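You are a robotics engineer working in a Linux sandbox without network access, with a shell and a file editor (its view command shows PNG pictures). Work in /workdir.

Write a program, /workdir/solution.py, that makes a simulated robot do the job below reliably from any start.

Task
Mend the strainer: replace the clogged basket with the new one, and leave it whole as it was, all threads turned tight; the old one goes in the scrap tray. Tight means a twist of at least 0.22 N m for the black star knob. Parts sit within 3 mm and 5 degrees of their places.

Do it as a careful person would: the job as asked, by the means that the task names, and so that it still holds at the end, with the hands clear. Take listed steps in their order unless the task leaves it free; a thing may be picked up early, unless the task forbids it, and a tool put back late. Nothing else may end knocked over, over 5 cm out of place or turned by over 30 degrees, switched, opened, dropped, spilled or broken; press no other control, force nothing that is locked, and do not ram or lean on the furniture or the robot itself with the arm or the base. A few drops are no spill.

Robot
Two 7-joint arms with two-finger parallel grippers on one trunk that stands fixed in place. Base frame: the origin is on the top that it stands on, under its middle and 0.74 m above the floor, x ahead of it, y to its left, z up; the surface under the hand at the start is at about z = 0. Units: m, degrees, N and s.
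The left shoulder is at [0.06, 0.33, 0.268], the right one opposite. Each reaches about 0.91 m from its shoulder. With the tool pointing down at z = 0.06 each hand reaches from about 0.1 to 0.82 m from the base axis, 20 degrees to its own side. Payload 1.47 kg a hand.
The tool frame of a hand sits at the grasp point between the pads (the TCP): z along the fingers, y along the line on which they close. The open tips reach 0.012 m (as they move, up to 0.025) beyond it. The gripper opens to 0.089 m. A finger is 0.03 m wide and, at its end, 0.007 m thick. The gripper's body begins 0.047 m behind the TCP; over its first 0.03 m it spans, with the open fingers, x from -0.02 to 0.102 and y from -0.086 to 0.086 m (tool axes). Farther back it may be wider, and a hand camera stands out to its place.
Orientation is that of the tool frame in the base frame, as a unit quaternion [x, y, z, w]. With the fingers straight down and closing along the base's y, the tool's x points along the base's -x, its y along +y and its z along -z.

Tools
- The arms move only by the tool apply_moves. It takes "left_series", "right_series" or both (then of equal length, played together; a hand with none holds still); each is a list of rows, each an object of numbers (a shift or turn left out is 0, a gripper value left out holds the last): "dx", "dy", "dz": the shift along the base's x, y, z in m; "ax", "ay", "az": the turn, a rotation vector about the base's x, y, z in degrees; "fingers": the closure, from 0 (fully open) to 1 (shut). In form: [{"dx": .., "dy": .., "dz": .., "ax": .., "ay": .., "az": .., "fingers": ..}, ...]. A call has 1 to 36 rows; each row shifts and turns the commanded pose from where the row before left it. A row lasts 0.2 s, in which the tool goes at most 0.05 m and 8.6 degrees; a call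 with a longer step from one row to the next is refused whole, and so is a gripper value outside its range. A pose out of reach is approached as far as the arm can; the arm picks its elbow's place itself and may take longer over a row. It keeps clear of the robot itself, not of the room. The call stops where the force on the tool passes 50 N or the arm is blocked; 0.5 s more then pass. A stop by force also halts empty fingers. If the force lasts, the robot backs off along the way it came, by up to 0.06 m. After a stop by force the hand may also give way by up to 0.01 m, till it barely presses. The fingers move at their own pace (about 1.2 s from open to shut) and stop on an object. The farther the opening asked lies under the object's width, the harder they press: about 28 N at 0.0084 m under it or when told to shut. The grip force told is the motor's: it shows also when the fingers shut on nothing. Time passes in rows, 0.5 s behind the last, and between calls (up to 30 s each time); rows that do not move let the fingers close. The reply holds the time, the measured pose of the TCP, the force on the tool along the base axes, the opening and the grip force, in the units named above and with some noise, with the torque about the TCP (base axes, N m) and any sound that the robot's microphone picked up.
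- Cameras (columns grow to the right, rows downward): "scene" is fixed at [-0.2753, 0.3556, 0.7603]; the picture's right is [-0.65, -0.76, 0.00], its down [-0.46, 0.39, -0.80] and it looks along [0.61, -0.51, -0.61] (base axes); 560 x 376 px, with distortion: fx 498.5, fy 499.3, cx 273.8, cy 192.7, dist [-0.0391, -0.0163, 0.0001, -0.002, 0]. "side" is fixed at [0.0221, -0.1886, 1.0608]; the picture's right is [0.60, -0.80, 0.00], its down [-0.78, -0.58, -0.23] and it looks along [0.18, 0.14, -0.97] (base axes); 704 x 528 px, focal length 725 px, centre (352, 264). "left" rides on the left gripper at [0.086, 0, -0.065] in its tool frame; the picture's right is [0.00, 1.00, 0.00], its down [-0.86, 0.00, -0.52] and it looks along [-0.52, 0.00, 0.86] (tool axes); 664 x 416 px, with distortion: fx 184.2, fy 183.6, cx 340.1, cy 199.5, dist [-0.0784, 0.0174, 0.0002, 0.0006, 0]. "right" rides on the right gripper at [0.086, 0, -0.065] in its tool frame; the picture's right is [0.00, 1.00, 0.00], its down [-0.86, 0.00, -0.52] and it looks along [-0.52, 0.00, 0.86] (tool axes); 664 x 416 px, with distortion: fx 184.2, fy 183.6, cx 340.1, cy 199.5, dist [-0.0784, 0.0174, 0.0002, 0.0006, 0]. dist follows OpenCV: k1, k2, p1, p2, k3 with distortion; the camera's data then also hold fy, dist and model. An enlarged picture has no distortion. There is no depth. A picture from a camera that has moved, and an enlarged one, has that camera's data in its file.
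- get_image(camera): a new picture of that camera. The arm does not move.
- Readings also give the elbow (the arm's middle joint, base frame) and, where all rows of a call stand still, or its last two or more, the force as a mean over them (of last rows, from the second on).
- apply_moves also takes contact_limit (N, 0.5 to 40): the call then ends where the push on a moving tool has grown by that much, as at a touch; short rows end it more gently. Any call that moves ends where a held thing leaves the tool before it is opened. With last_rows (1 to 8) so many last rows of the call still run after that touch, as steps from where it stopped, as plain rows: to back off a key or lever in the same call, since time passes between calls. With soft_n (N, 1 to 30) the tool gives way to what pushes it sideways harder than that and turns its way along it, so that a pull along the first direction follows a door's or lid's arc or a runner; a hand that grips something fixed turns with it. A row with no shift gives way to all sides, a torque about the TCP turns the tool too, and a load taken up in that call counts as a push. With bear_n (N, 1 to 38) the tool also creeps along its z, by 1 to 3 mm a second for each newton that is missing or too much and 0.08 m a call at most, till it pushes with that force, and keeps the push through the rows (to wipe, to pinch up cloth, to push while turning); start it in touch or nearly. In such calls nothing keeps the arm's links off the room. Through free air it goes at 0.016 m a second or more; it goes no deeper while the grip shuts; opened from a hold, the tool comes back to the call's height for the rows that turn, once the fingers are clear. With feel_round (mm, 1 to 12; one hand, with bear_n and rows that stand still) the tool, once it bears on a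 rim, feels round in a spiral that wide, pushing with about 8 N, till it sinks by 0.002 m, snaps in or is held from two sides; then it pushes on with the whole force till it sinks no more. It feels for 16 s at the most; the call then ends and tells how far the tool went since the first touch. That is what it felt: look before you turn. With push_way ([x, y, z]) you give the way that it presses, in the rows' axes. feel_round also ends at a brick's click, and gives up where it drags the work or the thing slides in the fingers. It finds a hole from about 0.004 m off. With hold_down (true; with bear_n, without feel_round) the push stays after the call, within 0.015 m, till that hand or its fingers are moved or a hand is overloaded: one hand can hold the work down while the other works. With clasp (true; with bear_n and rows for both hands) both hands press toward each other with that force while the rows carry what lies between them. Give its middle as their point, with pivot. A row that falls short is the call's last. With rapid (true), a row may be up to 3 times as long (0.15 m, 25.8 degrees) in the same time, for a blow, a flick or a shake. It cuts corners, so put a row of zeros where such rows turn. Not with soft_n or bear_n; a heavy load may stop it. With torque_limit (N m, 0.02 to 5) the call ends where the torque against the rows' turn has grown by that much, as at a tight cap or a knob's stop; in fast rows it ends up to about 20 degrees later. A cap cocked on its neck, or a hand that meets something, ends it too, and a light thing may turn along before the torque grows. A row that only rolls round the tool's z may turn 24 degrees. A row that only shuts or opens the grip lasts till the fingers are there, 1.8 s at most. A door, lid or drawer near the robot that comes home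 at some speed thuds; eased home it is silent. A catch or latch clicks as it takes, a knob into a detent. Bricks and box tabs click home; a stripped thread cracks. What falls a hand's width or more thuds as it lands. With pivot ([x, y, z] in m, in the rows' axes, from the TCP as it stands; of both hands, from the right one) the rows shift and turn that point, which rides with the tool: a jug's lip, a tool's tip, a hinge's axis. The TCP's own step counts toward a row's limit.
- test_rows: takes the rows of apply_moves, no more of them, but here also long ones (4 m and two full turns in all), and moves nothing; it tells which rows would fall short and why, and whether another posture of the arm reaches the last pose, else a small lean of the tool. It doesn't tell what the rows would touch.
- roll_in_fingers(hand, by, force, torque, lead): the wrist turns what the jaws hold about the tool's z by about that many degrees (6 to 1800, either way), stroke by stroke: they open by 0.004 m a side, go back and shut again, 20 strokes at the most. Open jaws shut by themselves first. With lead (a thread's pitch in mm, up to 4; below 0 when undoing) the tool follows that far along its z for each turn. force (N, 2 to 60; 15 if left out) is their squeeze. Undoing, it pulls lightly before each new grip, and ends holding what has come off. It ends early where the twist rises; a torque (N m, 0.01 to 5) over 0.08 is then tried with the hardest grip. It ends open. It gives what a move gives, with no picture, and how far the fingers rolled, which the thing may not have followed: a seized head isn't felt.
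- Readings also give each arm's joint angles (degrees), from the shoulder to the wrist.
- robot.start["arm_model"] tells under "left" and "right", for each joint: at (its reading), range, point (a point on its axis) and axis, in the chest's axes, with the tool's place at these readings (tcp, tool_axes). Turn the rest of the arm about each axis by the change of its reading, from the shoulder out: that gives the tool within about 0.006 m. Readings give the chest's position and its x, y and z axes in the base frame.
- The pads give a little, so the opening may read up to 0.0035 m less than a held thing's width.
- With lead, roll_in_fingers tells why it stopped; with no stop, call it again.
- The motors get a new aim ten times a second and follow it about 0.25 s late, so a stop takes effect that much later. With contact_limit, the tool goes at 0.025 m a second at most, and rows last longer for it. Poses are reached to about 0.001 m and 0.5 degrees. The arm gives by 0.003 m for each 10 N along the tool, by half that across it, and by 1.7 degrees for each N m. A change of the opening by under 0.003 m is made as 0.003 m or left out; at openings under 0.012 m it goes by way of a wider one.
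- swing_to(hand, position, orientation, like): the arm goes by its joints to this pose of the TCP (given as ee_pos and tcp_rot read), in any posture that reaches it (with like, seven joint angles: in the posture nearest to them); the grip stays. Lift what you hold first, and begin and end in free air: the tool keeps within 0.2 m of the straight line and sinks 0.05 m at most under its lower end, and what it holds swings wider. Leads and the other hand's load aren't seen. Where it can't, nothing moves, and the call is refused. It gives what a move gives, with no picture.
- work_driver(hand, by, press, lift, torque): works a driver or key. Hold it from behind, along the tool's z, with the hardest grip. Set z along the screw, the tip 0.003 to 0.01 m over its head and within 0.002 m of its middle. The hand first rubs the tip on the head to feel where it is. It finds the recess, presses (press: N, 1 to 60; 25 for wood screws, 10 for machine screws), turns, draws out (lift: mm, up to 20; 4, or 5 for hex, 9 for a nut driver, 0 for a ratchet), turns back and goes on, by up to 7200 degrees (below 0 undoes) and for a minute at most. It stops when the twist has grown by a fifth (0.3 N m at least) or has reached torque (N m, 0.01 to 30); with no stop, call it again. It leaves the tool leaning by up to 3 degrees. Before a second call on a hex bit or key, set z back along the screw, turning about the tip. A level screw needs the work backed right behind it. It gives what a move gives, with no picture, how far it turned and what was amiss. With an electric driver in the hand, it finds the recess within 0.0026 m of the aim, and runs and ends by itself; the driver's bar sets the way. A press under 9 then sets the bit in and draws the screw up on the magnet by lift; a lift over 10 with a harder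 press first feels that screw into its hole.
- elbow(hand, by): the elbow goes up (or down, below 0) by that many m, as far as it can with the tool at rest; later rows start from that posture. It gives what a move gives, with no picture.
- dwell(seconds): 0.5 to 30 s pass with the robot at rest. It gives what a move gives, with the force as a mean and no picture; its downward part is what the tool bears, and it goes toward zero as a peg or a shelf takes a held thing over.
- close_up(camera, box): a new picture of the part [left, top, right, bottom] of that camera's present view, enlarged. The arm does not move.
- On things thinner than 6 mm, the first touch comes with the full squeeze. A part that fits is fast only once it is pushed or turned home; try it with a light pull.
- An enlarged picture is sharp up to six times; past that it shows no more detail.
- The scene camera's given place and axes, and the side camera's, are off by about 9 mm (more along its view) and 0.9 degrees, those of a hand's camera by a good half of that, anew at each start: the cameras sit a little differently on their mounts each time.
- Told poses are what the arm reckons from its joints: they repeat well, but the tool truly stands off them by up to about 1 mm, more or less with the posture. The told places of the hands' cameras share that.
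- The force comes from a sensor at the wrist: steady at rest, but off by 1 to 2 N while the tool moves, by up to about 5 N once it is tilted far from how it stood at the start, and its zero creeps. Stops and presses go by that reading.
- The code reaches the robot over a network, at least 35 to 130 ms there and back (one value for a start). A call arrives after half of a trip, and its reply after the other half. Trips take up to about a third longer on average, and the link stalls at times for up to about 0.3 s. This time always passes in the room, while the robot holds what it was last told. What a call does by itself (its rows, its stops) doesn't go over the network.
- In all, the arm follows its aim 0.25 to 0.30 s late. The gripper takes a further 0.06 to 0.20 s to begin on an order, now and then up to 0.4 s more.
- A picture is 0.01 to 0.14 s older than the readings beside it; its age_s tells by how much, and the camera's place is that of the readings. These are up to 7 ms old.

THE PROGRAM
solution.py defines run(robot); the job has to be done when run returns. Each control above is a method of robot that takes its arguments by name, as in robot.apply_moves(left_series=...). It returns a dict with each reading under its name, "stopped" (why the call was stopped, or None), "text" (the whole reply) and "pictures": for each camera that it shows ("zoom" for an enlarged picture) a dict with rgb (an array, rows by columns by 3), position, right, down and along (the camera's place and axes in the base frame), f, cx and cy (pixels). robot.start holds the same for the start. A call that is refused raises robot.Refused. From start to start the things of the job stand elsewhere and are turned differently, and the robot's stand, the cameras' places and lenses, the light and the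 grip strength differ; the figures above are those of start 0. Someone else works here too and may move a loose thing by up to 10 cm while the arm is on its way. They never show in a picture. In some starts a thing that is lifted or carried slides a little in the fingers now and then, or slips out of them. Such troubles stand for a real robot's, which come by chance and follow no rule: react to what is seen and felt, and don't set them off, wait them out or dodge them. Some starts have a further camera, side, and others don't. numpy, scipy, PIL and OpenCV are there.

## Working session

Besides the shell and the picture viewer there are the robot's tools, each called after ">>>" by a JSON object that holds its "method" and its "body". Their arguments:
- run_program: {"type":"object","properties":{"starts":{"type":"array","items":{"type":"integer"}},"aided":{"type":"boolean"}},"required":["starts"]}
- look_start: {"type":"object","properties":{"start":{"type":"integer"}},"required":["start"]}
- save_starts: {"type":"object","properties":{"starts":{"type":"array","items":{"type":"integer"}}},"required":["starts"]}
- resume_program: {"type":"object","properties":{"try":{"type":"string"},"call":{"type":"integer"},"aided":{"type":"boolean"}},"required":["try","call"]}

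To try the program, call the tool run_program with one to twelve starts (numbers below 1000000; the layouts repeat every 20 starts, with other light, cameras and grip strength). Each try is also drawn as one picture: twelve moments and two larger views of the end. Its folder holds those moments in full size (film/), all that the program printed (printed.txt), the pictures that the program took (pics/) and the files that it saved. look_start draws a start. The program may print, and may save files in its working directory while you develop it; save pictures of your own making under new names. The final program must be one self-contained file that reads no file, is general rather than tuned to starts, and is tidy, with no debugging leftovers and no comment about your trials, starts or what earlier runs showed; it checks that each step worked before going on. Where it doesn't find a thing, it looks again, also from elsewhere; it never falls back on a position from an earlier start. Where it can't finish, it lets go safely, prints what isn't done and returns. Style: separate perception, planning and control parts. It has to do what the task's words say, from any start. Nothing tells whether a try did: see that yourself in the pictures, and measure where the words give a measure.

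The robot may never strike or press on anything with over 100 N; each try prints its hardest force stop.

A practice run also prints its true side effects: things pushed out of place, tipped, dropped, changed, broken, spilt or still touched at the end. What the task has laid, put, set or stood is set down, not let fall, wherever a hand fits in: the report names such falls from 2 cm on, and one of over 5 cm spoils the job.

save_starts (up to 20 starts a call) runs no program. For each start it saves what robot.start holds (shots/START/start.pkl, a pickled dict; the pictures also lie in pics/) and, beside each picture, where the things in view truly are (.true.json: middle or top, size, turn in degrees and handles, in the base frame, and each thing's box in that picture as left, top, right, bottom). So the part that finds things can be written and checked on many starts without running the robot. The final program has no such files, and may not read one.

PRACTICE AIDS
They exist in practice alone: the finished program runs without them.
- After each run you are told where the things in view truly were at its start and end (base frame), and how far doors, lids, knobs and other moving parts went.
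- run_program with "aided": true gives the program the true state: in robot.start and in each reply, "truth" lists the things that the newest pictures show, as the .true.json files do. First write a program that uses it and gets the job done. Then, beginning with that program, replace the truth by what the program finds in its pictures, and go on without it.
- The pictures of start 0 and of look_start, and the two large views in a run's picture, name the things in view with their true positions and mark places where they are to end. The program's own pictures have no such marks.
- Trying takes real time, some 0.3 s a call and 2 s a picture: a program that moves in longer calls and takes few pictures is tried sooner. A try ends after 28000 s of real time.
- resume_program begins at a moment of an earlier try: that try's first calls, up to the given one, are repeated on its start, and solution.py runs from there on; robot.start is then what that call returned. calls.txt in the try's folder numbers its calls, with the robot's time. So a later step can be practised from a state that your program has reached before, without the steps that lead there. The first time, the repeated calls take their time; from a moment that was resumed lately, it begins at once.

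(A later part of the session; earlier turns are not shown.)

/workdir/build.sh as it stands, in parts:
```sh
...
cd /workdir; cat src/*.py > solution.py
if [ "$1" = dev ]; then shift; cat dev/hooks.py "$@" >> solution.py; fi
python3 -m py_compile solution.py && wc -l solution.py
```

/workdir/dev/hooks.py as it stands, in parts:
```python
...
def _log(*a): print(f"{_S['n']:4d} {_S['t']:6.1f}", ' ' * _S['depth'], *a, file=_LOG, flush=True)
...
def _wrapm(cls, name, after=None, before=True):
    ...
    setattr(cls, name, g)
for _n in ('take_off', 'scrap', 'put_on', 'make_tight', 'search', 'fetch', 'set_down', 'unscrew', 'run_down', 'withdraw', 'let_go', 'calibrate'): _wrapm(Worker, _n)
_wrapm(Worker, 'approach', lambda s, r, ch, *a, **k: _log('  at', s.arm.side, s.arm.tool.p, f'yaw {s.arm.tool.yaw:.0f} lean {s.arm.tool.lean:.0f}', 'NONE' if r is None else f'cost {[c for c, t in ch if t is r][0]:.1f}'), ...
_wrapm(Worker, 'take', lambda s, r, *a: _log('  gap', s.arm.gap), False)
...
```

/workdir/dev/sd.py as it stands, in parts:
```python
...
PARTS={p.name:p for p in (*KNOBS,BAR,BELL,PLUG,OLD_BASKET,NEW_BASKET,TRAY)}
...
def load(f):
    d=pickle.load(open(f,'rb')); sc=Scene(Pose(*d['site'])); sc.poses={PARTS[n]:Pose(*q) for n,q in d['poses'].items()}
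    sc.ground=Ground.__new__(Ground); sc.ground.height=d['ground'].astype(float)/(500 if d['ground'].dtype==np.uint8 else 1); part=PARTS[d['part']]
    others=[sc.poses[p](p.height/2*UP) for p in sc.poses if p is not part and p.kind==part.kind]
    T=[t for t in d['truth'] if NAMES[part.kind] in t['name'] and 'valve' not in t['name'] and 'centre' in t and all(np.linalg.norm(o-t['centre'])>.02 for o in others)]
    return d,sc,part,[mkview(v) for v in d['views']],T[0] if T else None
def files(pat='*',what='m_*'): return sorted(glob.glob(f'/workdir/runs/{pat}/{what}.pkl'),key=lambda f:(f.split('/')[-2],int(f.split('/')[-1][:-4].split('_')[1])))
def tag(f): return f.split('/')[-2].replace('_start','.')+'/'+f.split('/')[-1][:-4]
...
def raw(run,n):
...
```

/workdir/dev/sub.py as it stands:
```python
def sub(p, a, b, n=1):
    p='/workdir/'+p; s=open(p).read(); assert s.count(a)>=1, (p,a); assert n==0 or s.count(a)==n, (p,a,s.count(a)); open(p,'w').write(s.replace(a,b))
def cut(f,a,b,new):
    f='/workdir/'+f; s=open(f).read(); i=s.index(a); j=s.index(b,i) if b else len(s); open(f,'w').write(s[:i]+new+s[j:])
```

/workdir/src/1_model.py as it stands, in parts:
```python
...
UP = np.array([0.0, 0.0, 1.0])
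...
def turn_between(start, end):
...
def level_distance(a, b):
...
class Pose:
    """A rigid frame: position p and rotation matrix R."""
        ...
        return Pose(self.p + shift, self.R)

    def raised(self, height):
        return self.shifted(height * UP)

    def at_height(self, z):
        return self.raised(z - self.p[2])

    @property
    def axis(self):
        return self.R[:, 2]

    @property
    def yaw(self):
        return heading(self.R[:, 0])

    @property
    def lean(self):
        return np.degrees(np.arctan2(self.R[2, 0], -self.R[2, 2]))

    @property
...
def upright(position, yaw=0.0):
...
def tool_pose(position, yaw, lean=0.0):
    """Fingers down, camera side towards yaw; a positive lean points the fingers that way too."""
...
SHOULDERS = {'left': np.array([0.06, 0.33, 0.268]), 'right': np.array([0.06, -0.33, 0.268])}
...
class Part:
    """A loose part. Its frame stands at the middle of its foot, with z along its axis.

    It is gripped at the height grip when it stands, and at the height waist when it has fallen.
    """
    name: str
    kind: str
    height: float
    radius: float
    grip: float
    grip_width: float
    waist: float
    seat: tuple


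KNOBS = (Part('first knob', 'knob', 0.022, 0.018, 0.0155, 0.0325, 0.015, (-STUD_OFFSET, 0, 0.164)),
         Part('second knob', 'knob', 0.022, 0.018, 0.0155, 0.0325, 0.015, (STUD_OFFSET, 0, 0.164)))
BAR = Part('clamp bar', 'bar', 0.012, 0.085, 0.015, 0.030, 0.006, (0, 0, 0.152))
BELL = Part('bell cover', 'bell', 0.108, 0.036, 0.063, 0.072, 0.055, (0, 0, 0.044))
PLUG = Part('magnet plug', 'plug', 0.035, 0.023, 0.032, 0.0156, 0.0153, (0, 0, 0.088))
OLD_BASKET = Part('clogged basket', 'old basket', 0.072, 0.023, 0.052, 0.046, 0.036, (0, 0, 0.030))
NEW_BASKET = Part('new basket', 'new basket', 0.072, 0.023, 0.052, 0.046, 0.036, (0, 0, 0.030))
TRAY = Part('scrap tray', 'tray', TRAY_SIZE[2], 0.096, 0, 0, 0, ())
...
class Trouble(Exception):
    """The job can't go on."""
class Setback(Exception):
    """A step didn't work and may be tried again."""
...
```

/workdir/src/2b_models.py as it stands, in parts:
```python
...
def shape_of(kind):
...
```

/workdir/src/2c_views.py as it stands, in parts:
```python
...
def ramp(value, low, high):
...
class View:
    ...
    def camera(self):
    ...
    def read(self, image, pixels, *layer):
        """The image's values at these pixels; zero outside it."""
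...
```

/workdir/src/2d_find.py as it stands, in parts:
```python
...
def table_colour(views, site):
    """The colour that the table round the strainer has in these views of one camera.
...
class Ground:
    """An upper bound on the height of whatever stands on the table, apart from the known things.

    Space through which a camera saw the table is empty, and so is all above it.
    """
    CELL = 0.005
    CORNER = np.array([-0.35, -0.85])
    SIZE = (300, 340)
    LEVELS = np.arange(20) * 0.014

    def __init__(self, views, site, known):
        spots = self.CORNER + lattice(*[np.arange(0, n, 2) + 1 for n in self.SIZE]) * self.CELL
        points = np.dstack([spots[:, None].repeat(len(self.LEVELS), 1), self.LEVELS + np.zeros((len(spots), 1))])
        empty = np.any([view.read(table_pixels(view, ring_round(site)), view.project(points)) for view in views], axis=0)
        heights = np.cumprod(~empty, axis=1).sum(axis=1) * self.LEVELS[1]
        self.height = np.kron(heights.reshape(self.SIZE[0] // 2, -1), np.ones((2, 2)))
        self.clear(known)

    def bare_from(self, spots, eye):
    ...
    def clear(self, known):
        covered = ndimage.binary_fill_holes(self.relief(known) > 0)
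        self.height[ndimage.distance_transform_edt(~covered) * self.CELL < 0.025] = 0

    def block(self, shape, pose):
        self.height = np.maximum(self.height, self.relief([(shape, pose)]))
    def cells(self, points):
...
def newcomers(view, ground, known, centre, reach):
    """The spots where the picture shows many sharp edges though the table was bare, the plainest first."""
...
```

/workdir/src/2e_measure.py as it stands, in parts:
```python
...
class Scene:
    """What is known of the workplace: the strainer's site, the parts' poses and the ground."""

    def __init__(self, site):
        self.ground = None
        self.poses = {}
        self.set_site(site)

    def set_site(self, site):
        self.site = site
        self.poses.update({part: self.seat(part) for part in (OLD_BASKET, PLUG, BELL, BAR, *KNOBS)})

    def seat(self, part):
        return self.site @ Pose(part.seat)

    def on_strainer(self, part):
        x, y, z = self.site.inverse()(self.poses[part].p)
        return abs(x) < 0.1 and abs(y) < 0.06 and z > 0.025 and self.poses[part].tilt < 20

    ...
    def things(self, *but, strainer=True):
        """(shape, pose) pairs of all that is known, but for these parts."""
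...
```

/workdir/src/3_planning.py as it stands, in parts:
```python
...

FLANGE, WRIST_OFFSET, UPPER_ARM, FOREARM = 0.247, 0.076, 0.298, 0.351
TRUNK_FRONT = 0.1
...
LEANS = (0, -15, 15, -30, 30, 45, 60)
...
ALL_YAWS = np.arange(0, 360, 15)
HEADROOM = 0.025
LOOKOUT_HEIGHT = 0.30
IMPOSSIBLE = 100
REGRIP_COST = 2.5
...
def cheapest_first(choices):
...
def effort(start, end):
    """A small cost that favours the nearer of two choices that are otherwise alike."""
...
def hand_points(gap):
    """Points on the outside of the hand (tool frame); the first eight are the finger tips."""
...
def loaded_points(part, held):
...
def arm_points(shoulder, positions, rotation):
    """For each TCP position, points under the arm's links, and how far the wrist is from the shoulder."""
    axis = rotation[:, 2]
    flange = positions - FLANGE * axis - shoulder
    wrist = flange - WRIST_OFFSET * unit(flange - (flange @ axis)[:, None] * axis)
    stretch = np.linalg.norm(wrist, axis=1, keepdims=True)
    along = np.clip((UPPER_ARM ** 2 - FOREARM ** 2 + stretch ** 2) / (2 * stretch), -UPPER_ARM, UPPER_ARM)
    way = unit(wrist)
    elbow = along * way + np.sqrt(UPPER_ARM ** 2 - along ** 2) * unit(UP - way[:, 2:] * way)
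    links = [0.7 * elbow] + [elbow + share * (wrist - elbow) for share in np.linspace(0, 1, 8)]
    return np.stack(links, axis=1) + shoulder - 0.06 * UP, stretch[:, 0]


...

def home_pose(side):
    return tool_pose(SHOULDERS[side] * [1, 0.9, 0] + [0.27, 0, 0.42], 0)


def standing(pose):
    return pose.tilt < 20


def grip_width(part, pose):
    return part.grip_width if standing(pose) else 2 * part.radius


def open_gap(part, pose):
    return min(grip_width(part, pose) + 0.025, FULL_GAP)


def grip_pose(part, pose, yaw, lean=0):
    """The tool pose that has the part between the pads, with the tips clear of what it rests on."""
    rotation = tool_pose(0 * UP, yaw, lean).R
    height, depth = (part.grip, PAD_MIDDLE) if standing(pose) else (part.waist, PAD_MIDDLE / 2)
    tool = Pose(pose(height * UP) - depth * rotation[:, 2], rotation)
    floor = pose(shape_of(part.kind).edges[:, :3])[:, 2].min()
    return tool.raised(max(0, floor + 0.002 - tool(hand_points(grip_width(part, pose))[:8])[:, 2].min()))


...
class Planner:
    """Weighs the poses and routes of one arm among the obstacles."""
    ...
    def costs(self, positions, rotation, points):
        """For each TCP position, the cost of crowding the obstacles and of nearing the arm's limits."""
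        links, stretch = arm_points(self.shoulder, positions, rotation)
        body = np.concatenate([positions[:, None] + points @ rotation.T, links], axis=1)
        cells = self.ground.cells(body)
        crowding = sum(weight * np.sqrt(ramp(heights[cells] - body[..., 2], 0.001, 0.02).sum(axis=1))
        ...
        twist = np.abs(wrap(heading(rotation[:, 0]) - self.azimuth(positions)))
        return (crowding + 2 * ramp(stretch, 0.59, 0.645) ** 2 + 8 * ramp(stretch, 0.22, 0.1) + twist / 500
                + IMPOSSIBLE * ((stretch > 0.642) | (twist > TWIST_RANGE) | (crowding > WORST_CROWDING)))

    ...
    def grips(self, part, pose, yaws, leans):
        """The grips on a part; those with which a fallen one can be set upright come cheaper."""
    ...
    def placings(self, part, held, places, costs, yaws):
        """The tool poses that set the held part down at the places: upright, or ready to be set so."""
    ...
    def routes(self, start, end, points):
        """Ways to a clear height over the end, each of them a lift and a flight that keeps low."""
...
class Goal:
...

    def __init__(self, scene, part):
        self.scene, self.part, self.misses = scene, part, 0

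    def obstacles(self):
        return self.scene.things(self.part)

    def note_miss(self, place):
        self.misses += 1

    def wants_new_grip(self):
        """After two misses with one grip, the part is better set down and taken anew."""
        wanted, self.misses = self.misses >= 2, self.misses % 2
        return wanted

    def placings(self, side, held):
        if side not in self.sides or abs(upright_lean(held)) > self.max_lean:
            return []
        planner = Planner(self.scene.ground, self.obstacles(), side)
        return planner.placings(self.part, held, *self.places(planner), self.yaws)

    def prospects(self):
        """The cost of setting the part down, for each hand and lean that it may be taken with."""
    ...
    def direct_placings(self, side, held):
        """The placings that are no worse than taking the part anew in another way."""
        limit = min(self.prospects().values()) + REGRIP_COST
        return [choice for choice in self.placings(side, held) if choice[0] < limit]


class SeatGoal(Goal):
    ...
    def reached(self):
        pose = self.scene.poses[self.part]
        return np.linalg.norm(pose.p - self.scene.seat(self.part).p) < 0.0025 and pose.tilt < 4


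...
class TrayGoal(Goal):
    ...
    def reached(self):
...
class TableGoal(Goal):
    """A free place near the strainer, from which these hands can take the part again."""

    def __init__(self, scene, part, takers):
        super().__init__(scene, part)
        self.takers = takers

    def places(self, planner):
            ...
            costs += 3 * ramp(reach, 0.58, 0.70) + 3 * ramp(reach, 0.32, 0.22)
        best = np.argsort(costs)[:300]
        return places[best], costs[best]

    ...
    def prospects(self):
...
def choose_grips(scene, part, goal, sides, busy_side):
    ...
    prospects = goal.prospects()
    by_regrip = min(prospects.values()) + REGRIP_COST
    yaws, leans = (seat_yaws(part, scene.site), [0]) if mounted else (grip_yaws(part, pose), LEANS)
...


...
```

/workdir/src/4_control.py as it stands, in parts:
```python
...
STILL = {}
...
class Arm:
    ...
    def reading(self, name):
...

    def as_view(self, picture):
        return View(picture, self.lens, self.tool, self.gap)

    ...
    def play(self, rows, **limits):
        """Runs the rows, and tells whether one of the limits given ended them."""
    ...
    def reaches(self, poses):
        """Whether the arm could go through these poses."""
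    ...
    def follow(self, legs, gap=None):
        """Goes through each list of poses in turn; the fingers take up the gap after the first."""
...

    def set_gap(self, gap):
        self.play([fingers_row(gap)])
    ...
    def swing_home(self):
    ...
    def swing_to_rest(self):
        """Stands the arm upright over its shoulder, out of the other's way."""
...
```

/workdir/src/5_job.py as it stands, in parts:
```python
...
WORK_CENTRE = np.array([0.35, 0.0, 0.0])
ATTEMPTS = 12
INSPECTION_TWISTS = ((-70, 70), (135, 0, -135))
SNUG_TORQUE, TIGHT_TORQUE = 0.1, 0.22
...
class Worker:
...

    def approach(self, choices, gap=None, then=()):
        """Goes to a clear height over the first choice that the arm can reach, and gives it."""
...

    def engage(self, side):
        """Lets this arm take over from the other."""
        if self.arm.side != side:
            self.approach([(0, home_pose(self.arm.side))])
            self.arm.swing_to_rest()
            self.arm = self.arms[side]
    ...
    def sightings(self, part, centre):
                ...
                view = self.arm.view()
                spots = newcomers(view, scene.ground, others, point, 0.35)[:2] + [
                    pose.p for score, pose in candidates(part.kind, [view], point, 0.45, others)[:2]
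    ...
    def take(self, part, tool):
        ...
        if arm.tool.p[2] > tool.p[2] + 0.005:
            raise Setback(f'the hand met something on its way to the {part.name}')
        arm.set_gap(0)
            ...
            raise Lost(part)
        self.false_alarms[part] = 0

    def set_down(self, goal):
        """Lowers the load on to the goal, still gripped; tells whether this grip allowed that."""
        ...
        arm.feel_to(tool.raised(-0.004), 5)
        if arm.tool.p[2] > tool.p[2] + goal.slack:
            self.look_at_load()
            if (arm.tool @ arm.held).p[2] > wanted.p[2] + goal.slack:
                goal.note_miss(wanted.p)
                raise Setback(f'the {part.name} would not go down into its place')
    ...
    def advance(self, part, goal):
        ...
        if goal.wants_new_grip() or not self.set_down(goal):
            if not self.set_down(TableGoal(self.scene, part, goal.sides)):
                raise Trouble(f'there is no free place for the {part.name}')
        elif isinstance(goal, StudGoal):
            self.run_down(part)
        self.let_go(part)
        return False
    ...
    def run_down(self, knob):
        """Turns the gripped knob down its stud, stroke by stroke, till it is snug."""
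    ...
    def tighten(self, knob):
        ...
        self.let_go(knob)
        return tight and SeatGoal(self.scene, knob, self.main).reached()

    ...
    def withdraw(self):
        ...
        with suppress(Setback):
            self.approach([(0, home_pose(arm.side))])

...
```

```bash
cd /workdir && cat > /tmp/b.py <<'E'
exec(open('/workdir/dev/sd.py').read())
np.set_printoptions(linewidth=250)
def survey(run,site,poses):
    V=raw(run,20); fs=sorted(g for g in glob.glob(f'/workdir/runs/{run}/pics/*_*t.png')); print([f.split('/')[-1] for f in fs[:9]]); V=V[:7]
    sc=Scene(site); sc.poses.update(poses)
    for L in {v.lens for v in V}: L.table_colour=table_colour([v for v in V if v.lens is L],site)
    sc.ground=Ground(V,site,sc.things()); return sc
sc=survey('017_start211',upright([.5,-.01,0],0),{NEW_BASKET:Pose([.665,-.04,0]),TRAY:upright([.16,-.03,0],0)})
for p in (*KNOBS,BAR,BELL,PLUG,OLD_BASKET): del sc.poses[p]
part=NEW_BASKET
for side in SHOULDERS:
    P=Planner(sc.ground,sc.things(part),side)
    print(side,[(round(float(c),1),round(t.yaw),round(t.lean)) for c,t in P.grips(part,sc.poses[part],ALL_YAWS,LEANS)[:8]])
g=SeatGoal(sc,part,'right'); print({k:round(float(v),1) for k,v in g.prospects().items()})
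i,j=sc.ground.cells(sc.poses[part].p)
print((sc.ground.height[i-16:i+17:4,j-30:j+9:2]*100).round().astype(int))
E
python3 /tmp/b.py
```

```text
['000_left.png', '000_right.png', '004_left.png', '005_right.png', '013_right.png', '020_right.png', '024_right.png']
left [(8.2, 60, -15), (8.6, -30, 30), (8.7, -105, 45), (9.1, 75, -15), (9.1, 75, -30), (9.3, -105, 60), (9.4, -90, 60), (9.4, -90, 45)]
right [(8.2, 45, 0), (8.2, 30, 0), (8.3, 60, 0), (8.7, -30, 30), (8.7, 75, 0), (9.5, 90, 0), (9.7, 105, 0), (9.8, 135, -15)]
{('left', 0): 100.0, ('left', -15): 100.4, ('left', 15): 100.4, ('left', -30): 100.8, ('left', 30): 100.8, ('left', 45): 101.1, ('left', 60): 101.5, ('right', 0): 0.2, ('right', -15): 100.4, ('right', 15): 100.4, ('right', -30): 100.8, ('right', 30): 100.8, ('right', 45): 101.1, ('right', 60): 101.5}
[[28 28 28 28 27 25 24 22 13  0  0  0  0  0  0  0  0  0  0  0]
 [28 28 28 27 25 24 22 21  0  0  0  0  0  0  0  0  0  0  0  0]
 [28 28 27 25 24 22 20 20  0  0  0  0 11  0  0  0  0  0  0  0]
 [28 28 27 25 22 21 20 18  0  0  0  0  0  0  0  0  0  0  0  0]
 [28 28 25 24 21 20 18 17 15  0  0  0  0  0  0  0  0  0  0  0]
 [28 28 24 22 20 18 17 15  0  0  0  0  0  0  0  0  0  0  0  0]
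 [28 28 22 21 20 18 15 14 14  0  0  0  0  1  0  0  0  0  0  0]
 [28 28 22 20 18 17 15 13  0  0  0  0  0  0  0  0  0  0  0  0]
 [28 28 21 18 17 15 13 13  0  0  0  0  0  0  0  0  0  0  0  0]]
```

```bash
cd /workdir
cat > /tmp/e.py <<'E'
import sys; sys.path.insert(0,'/workdir/dev')
from sub import sub,cut
f='src/1_model.py'
sub(f,'''    It is gripped at the height grip when it stands, and at the height waist when it has fallen.
''','''    It is gripped at the height grip when it stands, with the finger tips over the height ledge,
    and at the height waist when it has fallen.
''')
sub(f,"    seat: tuple\n","    seat: tuple\n    ledge: float = 0.0\n")
sub(f,"0.0153, (0, 0, 0.088))","0.0153, (0, 0, 0.088), ledge=0.017)")
f='src/2d_find.py'
sub(f,"        self.clear(known)\n","        self.bumps = []\n        self.clear(known)\n")
sub(f,'''    Space through which a camera saw the table is empty, and so is all above it.
''','''    Space through which a camera saw the table is empty, and so is all above it.
    The tool poses on the way to which the hand met something are kept as bumps.
''')
sub(f,'''* self.CELL < 0.025] = 0
''','''* self.CELL < 0.025] = 0
        self.height = ndimage.grey_opening(self.height, 5)
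''')
f='src/3_planning.py'
sub(f,"    floor = pose(shape_of(part.kind).edges[:, :3])[:, 2].min()\n","    floor = pose(shape_of(part.kind).edges[:, :3])[:, 2].min() + part.ledge * standing(pose)\n")
sub(f,'''        return (crowding + 2 *''','''        repeats = sum(4 * (np.linalg.norm(positions - bump.p, axis=1) < 0.025)
                      * ramp(np.linalg.norm(turn_between(bump.R, rotation)), 70, 20) for bump in self.ground.bumps)
        return (crowding + repeats + 2 *''')
cut(f,"    def __init__(self, scene, part):\n        self.scene, self.part, self.misses","    def placings(self, side, held)",'''    def __init__(self, scene, part):
        self.scene, self.part, self.misses, self.stopovers = scene, part, 0, []

    @property
    def regrip_cost(self):
        return REGRIP_COST * (1 + len(self.stopovers))

    def obstacles(self):
        return self.scene.things(self.part)

    def note_miss(self, tool, place):
        self.misses += 1
        self.scene.ground.bumps.append(tool)

    def wants_new_grip(self):
        """After two misses with one grip, the part is better set down and taken anew."""
        wanted = self.misses >= 2
        self.misses *= not wanted
        return wanted

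''')
sub(f,"min(self.prospects().values()) + REGRIP_COST","min(self.prospects().values()) + self.regrip_cost")
sub(f,"min(prospects.values()) + REGRIP_COST","min(prospects.values()) + goal.regrip_cost")
sub(f,'''        pose = self.scene.poses[self.part]
        return np.linalg.norm(pose.p - self.scene.seat(self.part).p) < 0.0025 and pose.tilt < 4
''','''        return self.part in self.scene.felt_home and self.scene.seated(self.part)
''')
sub(f,'''    """A free place near the strainer, from which these hands can take the part again."""

    def __init__(self, scene, part, takers):
        super().__init__(scene, part)
        self.takers = takers
''','''    """A free place near the strainer, from which these hands can take the part again."""

    def __init__(self, scene, part, takers, tried=()):
        super().__init__(scene, part)
        self.takers, self.tried = takers, tried
''')
sub(f,'''        best = np.argsort(costs)[:300]''','''        for place in self.tried:
            costs += 3 * ramp(np.linalg.norm(places - place, axis=1), 0.12, 0.04)
        best = np.argsort(costs)[:300]''')
sub(f,"    def note_miss(self, place):\n        self.scene.ground.block","    def note_miss(self, tool, place):\n        self.scene.ground.block")
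sub(f,'''def home_pose(side):
    return tool_pose(SHOULDERS[side] * [1, 0.9, 0] + [0.27, 0, 0.42], 0)
''','''def home_pose(side):
    return tool_pose(SHOULDERS[side] * [1, 0.9, 0] + [0.27, 0, SWING_HEIGHT], 0)


def contorted(side, tool, joints, elbow):
    """Whether the arm has left the posture that the plans count on: wrist bent down, elbow high."""
    planned = arm_points(SHOULDERS[side], tool.p[None], tool.R)[0][0, 1] + LINK_RADIUS * UP
    return joints[5] < 0 or elbow[2] < planned[2] - 0.06


def swing_starts(side, tool):
    """High poses from which the arm may swing home by its joints."""
    places = [home_pose(side).p, tool.at_height(SWING_HEIGHT).p, (home_pose(side).p + tool.at_height(SWING_HEIGHT).p) / 2]
    return [(0, tool_pose(place, yaw, lean)) for place in places for yaw, lean in ((0, 0), (tool.yaw, 0), (tool.yaw, tool.lean))]
''')
sub(f,"LOOKOUT_HEIGHT = 0.30","LOOKOUT_HEIGHT, SWING_HEIGHT = 0.30, 0.42")
sub(f,"FLANGE, WRIST_OFFSET, UPPER_ARM, FOREARM = 0.247, 0.076, 0.298, 0.351","FLANGE, WRIST_OFFSET, UPPER_ARM, FOREARM, LINK_RADIUS = 0.247, 0.076, 0.298, 0.351, 0.06")
sub(f,"+ shoulder - 0.06 * UP, stretch","+ shoulder - LINK_RADIUS * UP, stretch")
f='src/2e_measure.py'
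sub(f,'''    """What is known of the workplace: the strainer's site, the parts' poses and the ground."""
''','''    """What is known of the workplace: the strainer's site, the parts' poses and the ground.

    felt_home holds the parts that the hand has felt go all the way down into their seats.
    """
''')
sub(f,"        self.poses = {}\n","        self.poses, self.felt_home = {}, set()\n")
sub(f,"    def on_strainer(self, part):",'''    def seated(self, part):
        pose, seat = self.poses[part], self.seat(part)
        return level_distance(pose.p, seat.p) < 0.0045 and abs(pose.p[2] - seat.p[2]) < 0.0025 and pose.tilt < 4

    def on_strainer(self, part):''')
f='src/4_control.py'
sub(f,'''    def set_gap(self, gap):''','''    def feel_round(self):
        """Bears lightly on the rim that the load has met, and circles till it sinks in."""
        self.play([STILL, STILL], bear_n=6, feel_round=2.5)

    def set_gap(self, gap):''')
sub(f,'''    def as_view(self, picture):''','''    @property
    def contorted(self):
        return contorted(self.side, self.tool, self.reading('joint angles'), self.reading('elbow'))

    def as_view(self, picture):''')
f='src/5_job.py'
cut(f,"    def approach(self, choices","    def engage(",'''    def fly(self, choices, gap=None, then=()):
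        """Goes to a clear height over the first choice that the arm can reach, and gives it."""
        arm, planner = self.arm, self.planner()
        start = arm.tool
        points = loaded_points(arm.load, arm.held) if arm.load else np.vstack(
            [hand_points(round(width, 3)) for width in (arm.gap, gap or arm.gap)])
        for _, tool in cheapest_first((cost + effort(start, tool), tool) for cost, tool in choices)[:16]:
            for lift, flight in planner.routes(start, tool, points):
                if arm.reaches([*lift, *flight, tool, *then]):
                    arm.follow([lift, flight], gap)
                    return tool
        return None

    def approach(self, choices, gap=None, then=()):
        """Like fly, but a contorted arm is first straightened if it has some way to go."""
        arm = self.arm
        if choices and arm.contorted and min(effort(arm.tool, tool) + cost for cost, tool in choices) > choices[0][0] + 0.06:
            self.go_home()
        return self.fly(choices, gap, then)

    def go_home(self):
        if self.fly(swing_starts(self.arm.side, self.arm.tool)):
            self.arm.swing_home()

''')
sub(f,'''            self.approach([(0, home_pose(self.arm.side))])
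            self.arm.swing_to_rest()''','''            self.go_home()
            self.arm.swing_to_rest()''')
sub(f,"            self.approach([(0, home_pose(arm.side))])","            self.go_home()")
sub(f,"newcomers(view, scene.ground, others, point, 0.35)","newcomers(view, scene.ground, others, point, 0.55)")
sub(f,'''            raise Setback(f'the hand met something''','''            self.scene.ground.bumps.append(tool)
            raise Setback(f'the hand met something''')
sub(f,'''        if arm.tool.p[2] > tool.p[2] + goal.slack:
''','''        if isinstance(goal, SeatGoal) and goal.slack < arm.tool.p[2] - tool.p[2] < DEEPEST_SEAT:
            arm.feel_round()
        if arm.tool.p[2] > tool.p[2] + goal.slack:
''')
sub(f,"goal.note_miss(wanted.p)","goal.note_miss(tool, wanted.p)")
sub(f,"ATTEMPTS = 12\n","ATTEMPTS = 14\nDEEPEST_SEAT = 0.03\n")
sub(f,'''            if not self.set_down(TableGoal(self.scene, part, goal.sides)):
                raise Trouble(f'there is no free place for the {part.name}')
        elif isinstance(goal, StudGoal):
            self.run_down(part)
''','''            if not self.set_down(TableGoal(self.scene, part, goal.sides, goal.stopovers)):
                raise Trouble(f'there is no free place for the {part.name}')
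            goal.stopovers.append(self.scene.poses[part].p)
        elif isinstance(goal, SeatGoal):
            if isinstance(goal, StudGoal):
                self.run_down(part)
            self.scene.felt_home.add(part)
''')
sub(f,"        self.false_alarms[part] = 0\n","        self.false_alarms[part] = 0\n        self.scene.felt_home.discard(part)\n")
sub(f,"return tight and SeatGoal(self.scene, knob, self.main).reached()","return tight and self.scene.seated(knob)")
f='dev/hooks.py'
sub(f,"""'NONE' if r is None else f'cost {[c for c, t in ch if t is r][0]:.1f}'), False)""","""'NONE' if r is None else f'cost {[c for c, t in ch if t is r][0]:.1f}', _post(s.arm)), False)""")
sub(f,"_wrapm(Worker, 'approach',","""def _post(a):
    j = a.reading('joint angles'); t = a.tool; d = a.reading('elbow')[2] - arm_points(SHOULDERS[a.side], t.p[None], t.R)[0][0, 1, 2] - .06
    return f'j {j[2]:.0f} {j[4]:.0f} {j[5]:.0f} e {d * 100:.0f}'
_wrapm(Arm, 'feel_round', lambda s, r: _log('  spiral', s.tool.p), False)
_wrapm(Worker, 'fly',""")
sub(f,"'let_go', 'calibrate')","'let_go', 'calibrate', 'go_home')")
sub('dev/sd.py',"; part=PARTS[d['part']]","; sc.ground.bumps=[]; part=PARTS[d['part']]")
E
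python3 /tmp/e.py && python3 /tmp/b.py | head -3; cat > /tmp/a.py <<'E'
exec(open('/workdir/dev/sd.py').read())
last=set()
for f in files('015*','s_*')+files('017*','m_*_new'):
    d,sc,part,V,T=load(f)
    if T is None or T['centre'][2]>.07: continue
    key=(f.split('/')[-2],part.name,tuple(np.round(T['centre'],2)),len(V),f if 'new' in f else 0)
    if key in last or len(V)>3: continue
    last.add(key); c=np.array(T['centre']); t=time.time(); v=V[-1]; eye=v.camera.p; sc.ground.height=ndimage.grey_opening(sc.ground.height,5)
    cen=d['centre'] if 'centre' in d else d['pose'][0]; out=[]
    for reach in (.35,.55):
        C=newcomers(v,sc.ground,sc.things(part),cen,reach)
        hit=[level_distance(p+(eye-p)*c[2]/eye[2],c)<.04 for p in C]
        out.append((hit.index(True) if any(hit) else '-',len(C)))
    if out!=[(0,1),(0,1)]: print(tag(f),part.kind,out,'d %.2f'%level_distance(c,cen),[p[:2].round(2).tolist() for p in C[:3]])
E
OMP_NUM_THREADS=1 python3 /tmp/a.py
```

```text
['000_left.png', '000_right.png', '004_left.png', '005_right.png', '013_right.png', '020_right.png', '024_right.png']
left [(1.3, 120, -15), (1.7, -60, 30), (1.8, 120, -30), (1.9, -105, 45), (2.2, 105, -15), (2.3, 105, 0), (2.3, 120, 0), (2.3, 90, -15)]
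right [(0.9, 105, 0), (0.9, 120, 0), (1.2, 120, -15), (1.7, 120, -30), (1.8, 90, 0), (1.8, -60, 30), (2.0, 75, 0), (2.0, 60, 0)]
015.11/s_325 knob [(0, 1), (0, 2)] d 0.02 [[0.36, 0.05], [-0.09, 0.34]]
015.11/s_354 bell [(0, 1), (0, 2)] d 0.06 [[0.33, -0.2], [-0.08, 0.37]]
015.11/s_387 new basket [(0, 1), (2, 3)] d 0.08 [[1.17, -0.2], [1.15, 0.27], [0.74, 0.03]]
015.11/s_473 new basket [(0, 1), (0, 2)] d 0.14 [[0.76, -0.08], [0.19, 0.39]]
015.11/s_482 new basket [(0, 1), (2, 3)] d 0.14 [[1.17, -0.24], [1.15, 0.32], [0.77, -0.08]]
015.11/s_616 bar [(0, 2), (0, 5)] d 0.03 [[0.31, 0.2], [-0.04, -0.35], [-0.06, 0.33]]
015.11/s_650 knob [(0, 1), (1, 3)] d 0.13 [[-0.07, -0.36], [0.3, 0.13], [-0.05, 0.32]]
015.11/s_657 knob [(0, 1), (1, 2)] d 0.13 [[-0.06, -0.37], [0.31, 0.13]]
015.11/s_692 knob [(0, 2), (1, 4)] d 0.01 [[-0.07, -0.36], [0.44, 0.11], [-0.06, 0.33]]
015.11/s_747 knob [(1, 2), (1, 2)] d 0.01 [[0.28, 0.38], [0.45, 0.11]]
015.11/s_899 plug [(0, 2), (0, 2)] d 0.02 [[0.28, 0.1], [0.19, 0.39]]
015.11/s_1300 bell [(0, 1), (0, 5)] d 0.07 [[0.38, -0.11], [-0.02, 0.34], [-0.05, -0.34]]
015.11/s_1367 bell [(0, 2), (0, 2)] d 0.07 [[0.38, -0.12], [0.24, -0.03]]
015.7/s_311 new basket [(0, 2), (0, 2)] d 0.05 [[0.12, -0.12], [0.05, -0.27]]
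015.7/s_692 bar [(0, 1), (0, 3)] d 0.02 [[0.5, -0.34], [0.07, -0.38], [0.03, -0.26]]
015.7/s_698 bar [(0, 1), (0, 3)] d 0.02 [[0.5, -0.34], [0.86, -0.79], [0.04, -0.74]]
015.7/s_724 knob [('-', 2), ('-', 5)] d 0.23 [[0.73, -0.31], [0.05, -0.28], [-0.1, -0.44]]
015.7/s_731 knob [(0, 1), (1, 2)] d 0.23 [[0.34, 0.55], [0.31, 0.3]]
015.7/s_1089 knob [(1, 3), (3, 6)] d 0.01 [[0.68, -0.38], [-0.11, -0.3], [-0.09, 0.11]]
015.7/s_1095 knob [(0, 1), (1, 4)] d 0.01 [[0.45, 0.55], [0.36, 0.06], [0.73, -0.41]]
015.7/s_1136 knob [(1, 3), (2, 5)] d 0.01 [[0.69, -0.37], [-0.1, -0.29], [0.34, 0.04]]
015.7/s_1141 knob [(0, 1), (1, 3)] d 0.01 [[0.43, 0.55], [0.34, 0.06], [0.74, -0.41]]
015.9/s_462 new basket [(0, 2), (0, 4)] d 0.05 [[-0.01, -0.22], [0.18, -0.71], [0.44, -0.65]]
015.9/s_648 new basket [(1, 2), (1, 3)] d 0.02 [[0.1, -0.3], [-0.02, -0.19], [0.2, -0.59]]
015.9/s_703 bar [(0, 1), (0, 2)] d 0.02 [[0.43, 0.24], [0.06, -0.28]]
015.9/s_711 bar [(0, 1), (0, 2)] d 0.02 [[0.43, 0.23], [0.1, -0.32]]
015.9/s_737 knob [(0, 1), (1, 3)] d 0.09 [[0.07, -0.28], [0.27, 0.07], [0.37, 0.54]]
015.9/s_949 knob [('-', 3), ('-', 4)] d 0.29 [[0.09, -0.32], [-0.1, 0.34], [0.12, 0.07]]
015.9/s_957 knob [(0, 2), (0, 2)] d 0.29 [[0.27, -0.24], [0.16, 0.1]]
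017.200/m_506_new plug [(0, 1), (0, 3)] d 0.04 [[0.09, 0.11], [-0.29, 0.25], [-0.11, -0.3]]
017.202/m_218_new bell [('-', 0), ('-', 0)] d 0.45 []
017.202/m_223_new bell [('-', 0), ('-', 0)] d 0.45 []
017.202/m_228_new bell [('-', 0), (0, 1)] d 0.45 [[0.41, 0.02]]
017.202/m_233_new bell [('-', 0), ('-', 0)] d 0.55 []
017.202/m_258_new bell [('-', 0), ('-', 0)] d 0.55 []
017.202/m_263_new bell [('-', 1), ('-', 1)] d 0.21 [[0.42, -0.04]]
017.202/m_370_new plug [(0, 2), (0, 2)] d 0.09 [[0.45, -0.22], [0.42, -0.06]]
017.202/m_817_new bar [(0, 2), (0, 2)] d 0.00 [[0.41, 0.15], [0.47, -0.0]]
017.206/m_482_new plug [(0, 2), (1, 4)] d 0.03 [[-0.38, -0.02], [0.16, 0.17], [-0.33, 0.24]]
017.206/m_506_new plug [(0, 2), (0, 4)] d 0.08 [[0.08, 0.19], [-0.37, -0.03], [-0.27, 0.2]]
```

```bash
cd /workdir; wc -l src/*; cat build.sh; ls dev runs | head -80
```

```text
  175 src/1_model.py
  134 src/2a_shapes.py
   79 src/2b_models.py
  208 src/2c_views.py
  222 src/2d_find.py
  127 src/2e_measure.py
  400 src/3_planning.py
  146 src/4_control.py
  427 src/5_job.py
 1918 total
#!/bin/sh
# build.sh [dev] [extra files]
cd /workdir; cat src/*.py > solution.py
if [ "$1" = dev ]; then shift; cat dev/hooks.py "$@" >> solution.py; fi
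python3 -m py_compile solution.py && wc -l solution.py
dev:
dims.json
dims.py
dropper.py
e1.py
e2.py
e3.py
e4.py
e5.py
e6.py
e7.py
e8.py
e9.py
eng.py
hooks.py
k1.py
kin.py
lg.sh
m.py
mounts.pkl
probe.py
rec.py
sd.py
sub.py
surv.py
t1.py
t2.py
t3.py
t4.py
t5.py
t6.py
t7.py
t7r.py
t8.py
xlib.py

runs:
002_start10
003_start16
004_start16
005_start16
006_start16
007_start16
008_start16
009_start16
010_start9
011_start0
011_start1
011_start11
011_start13
011_start14
011_start17
011_start2
011_start4
011_start5
011_start9
012_start100
012_start101
012_start102
012_start103
012_start105
012_start107
012_start108
012_start110
012_start111
012_start114
012_start116
012_start118
013_start3
013_start5
014_start3
014_start5
015_start0
015_start1
015_start11
015_start13
015_start4
015_start5
015_start7
015_start9
```

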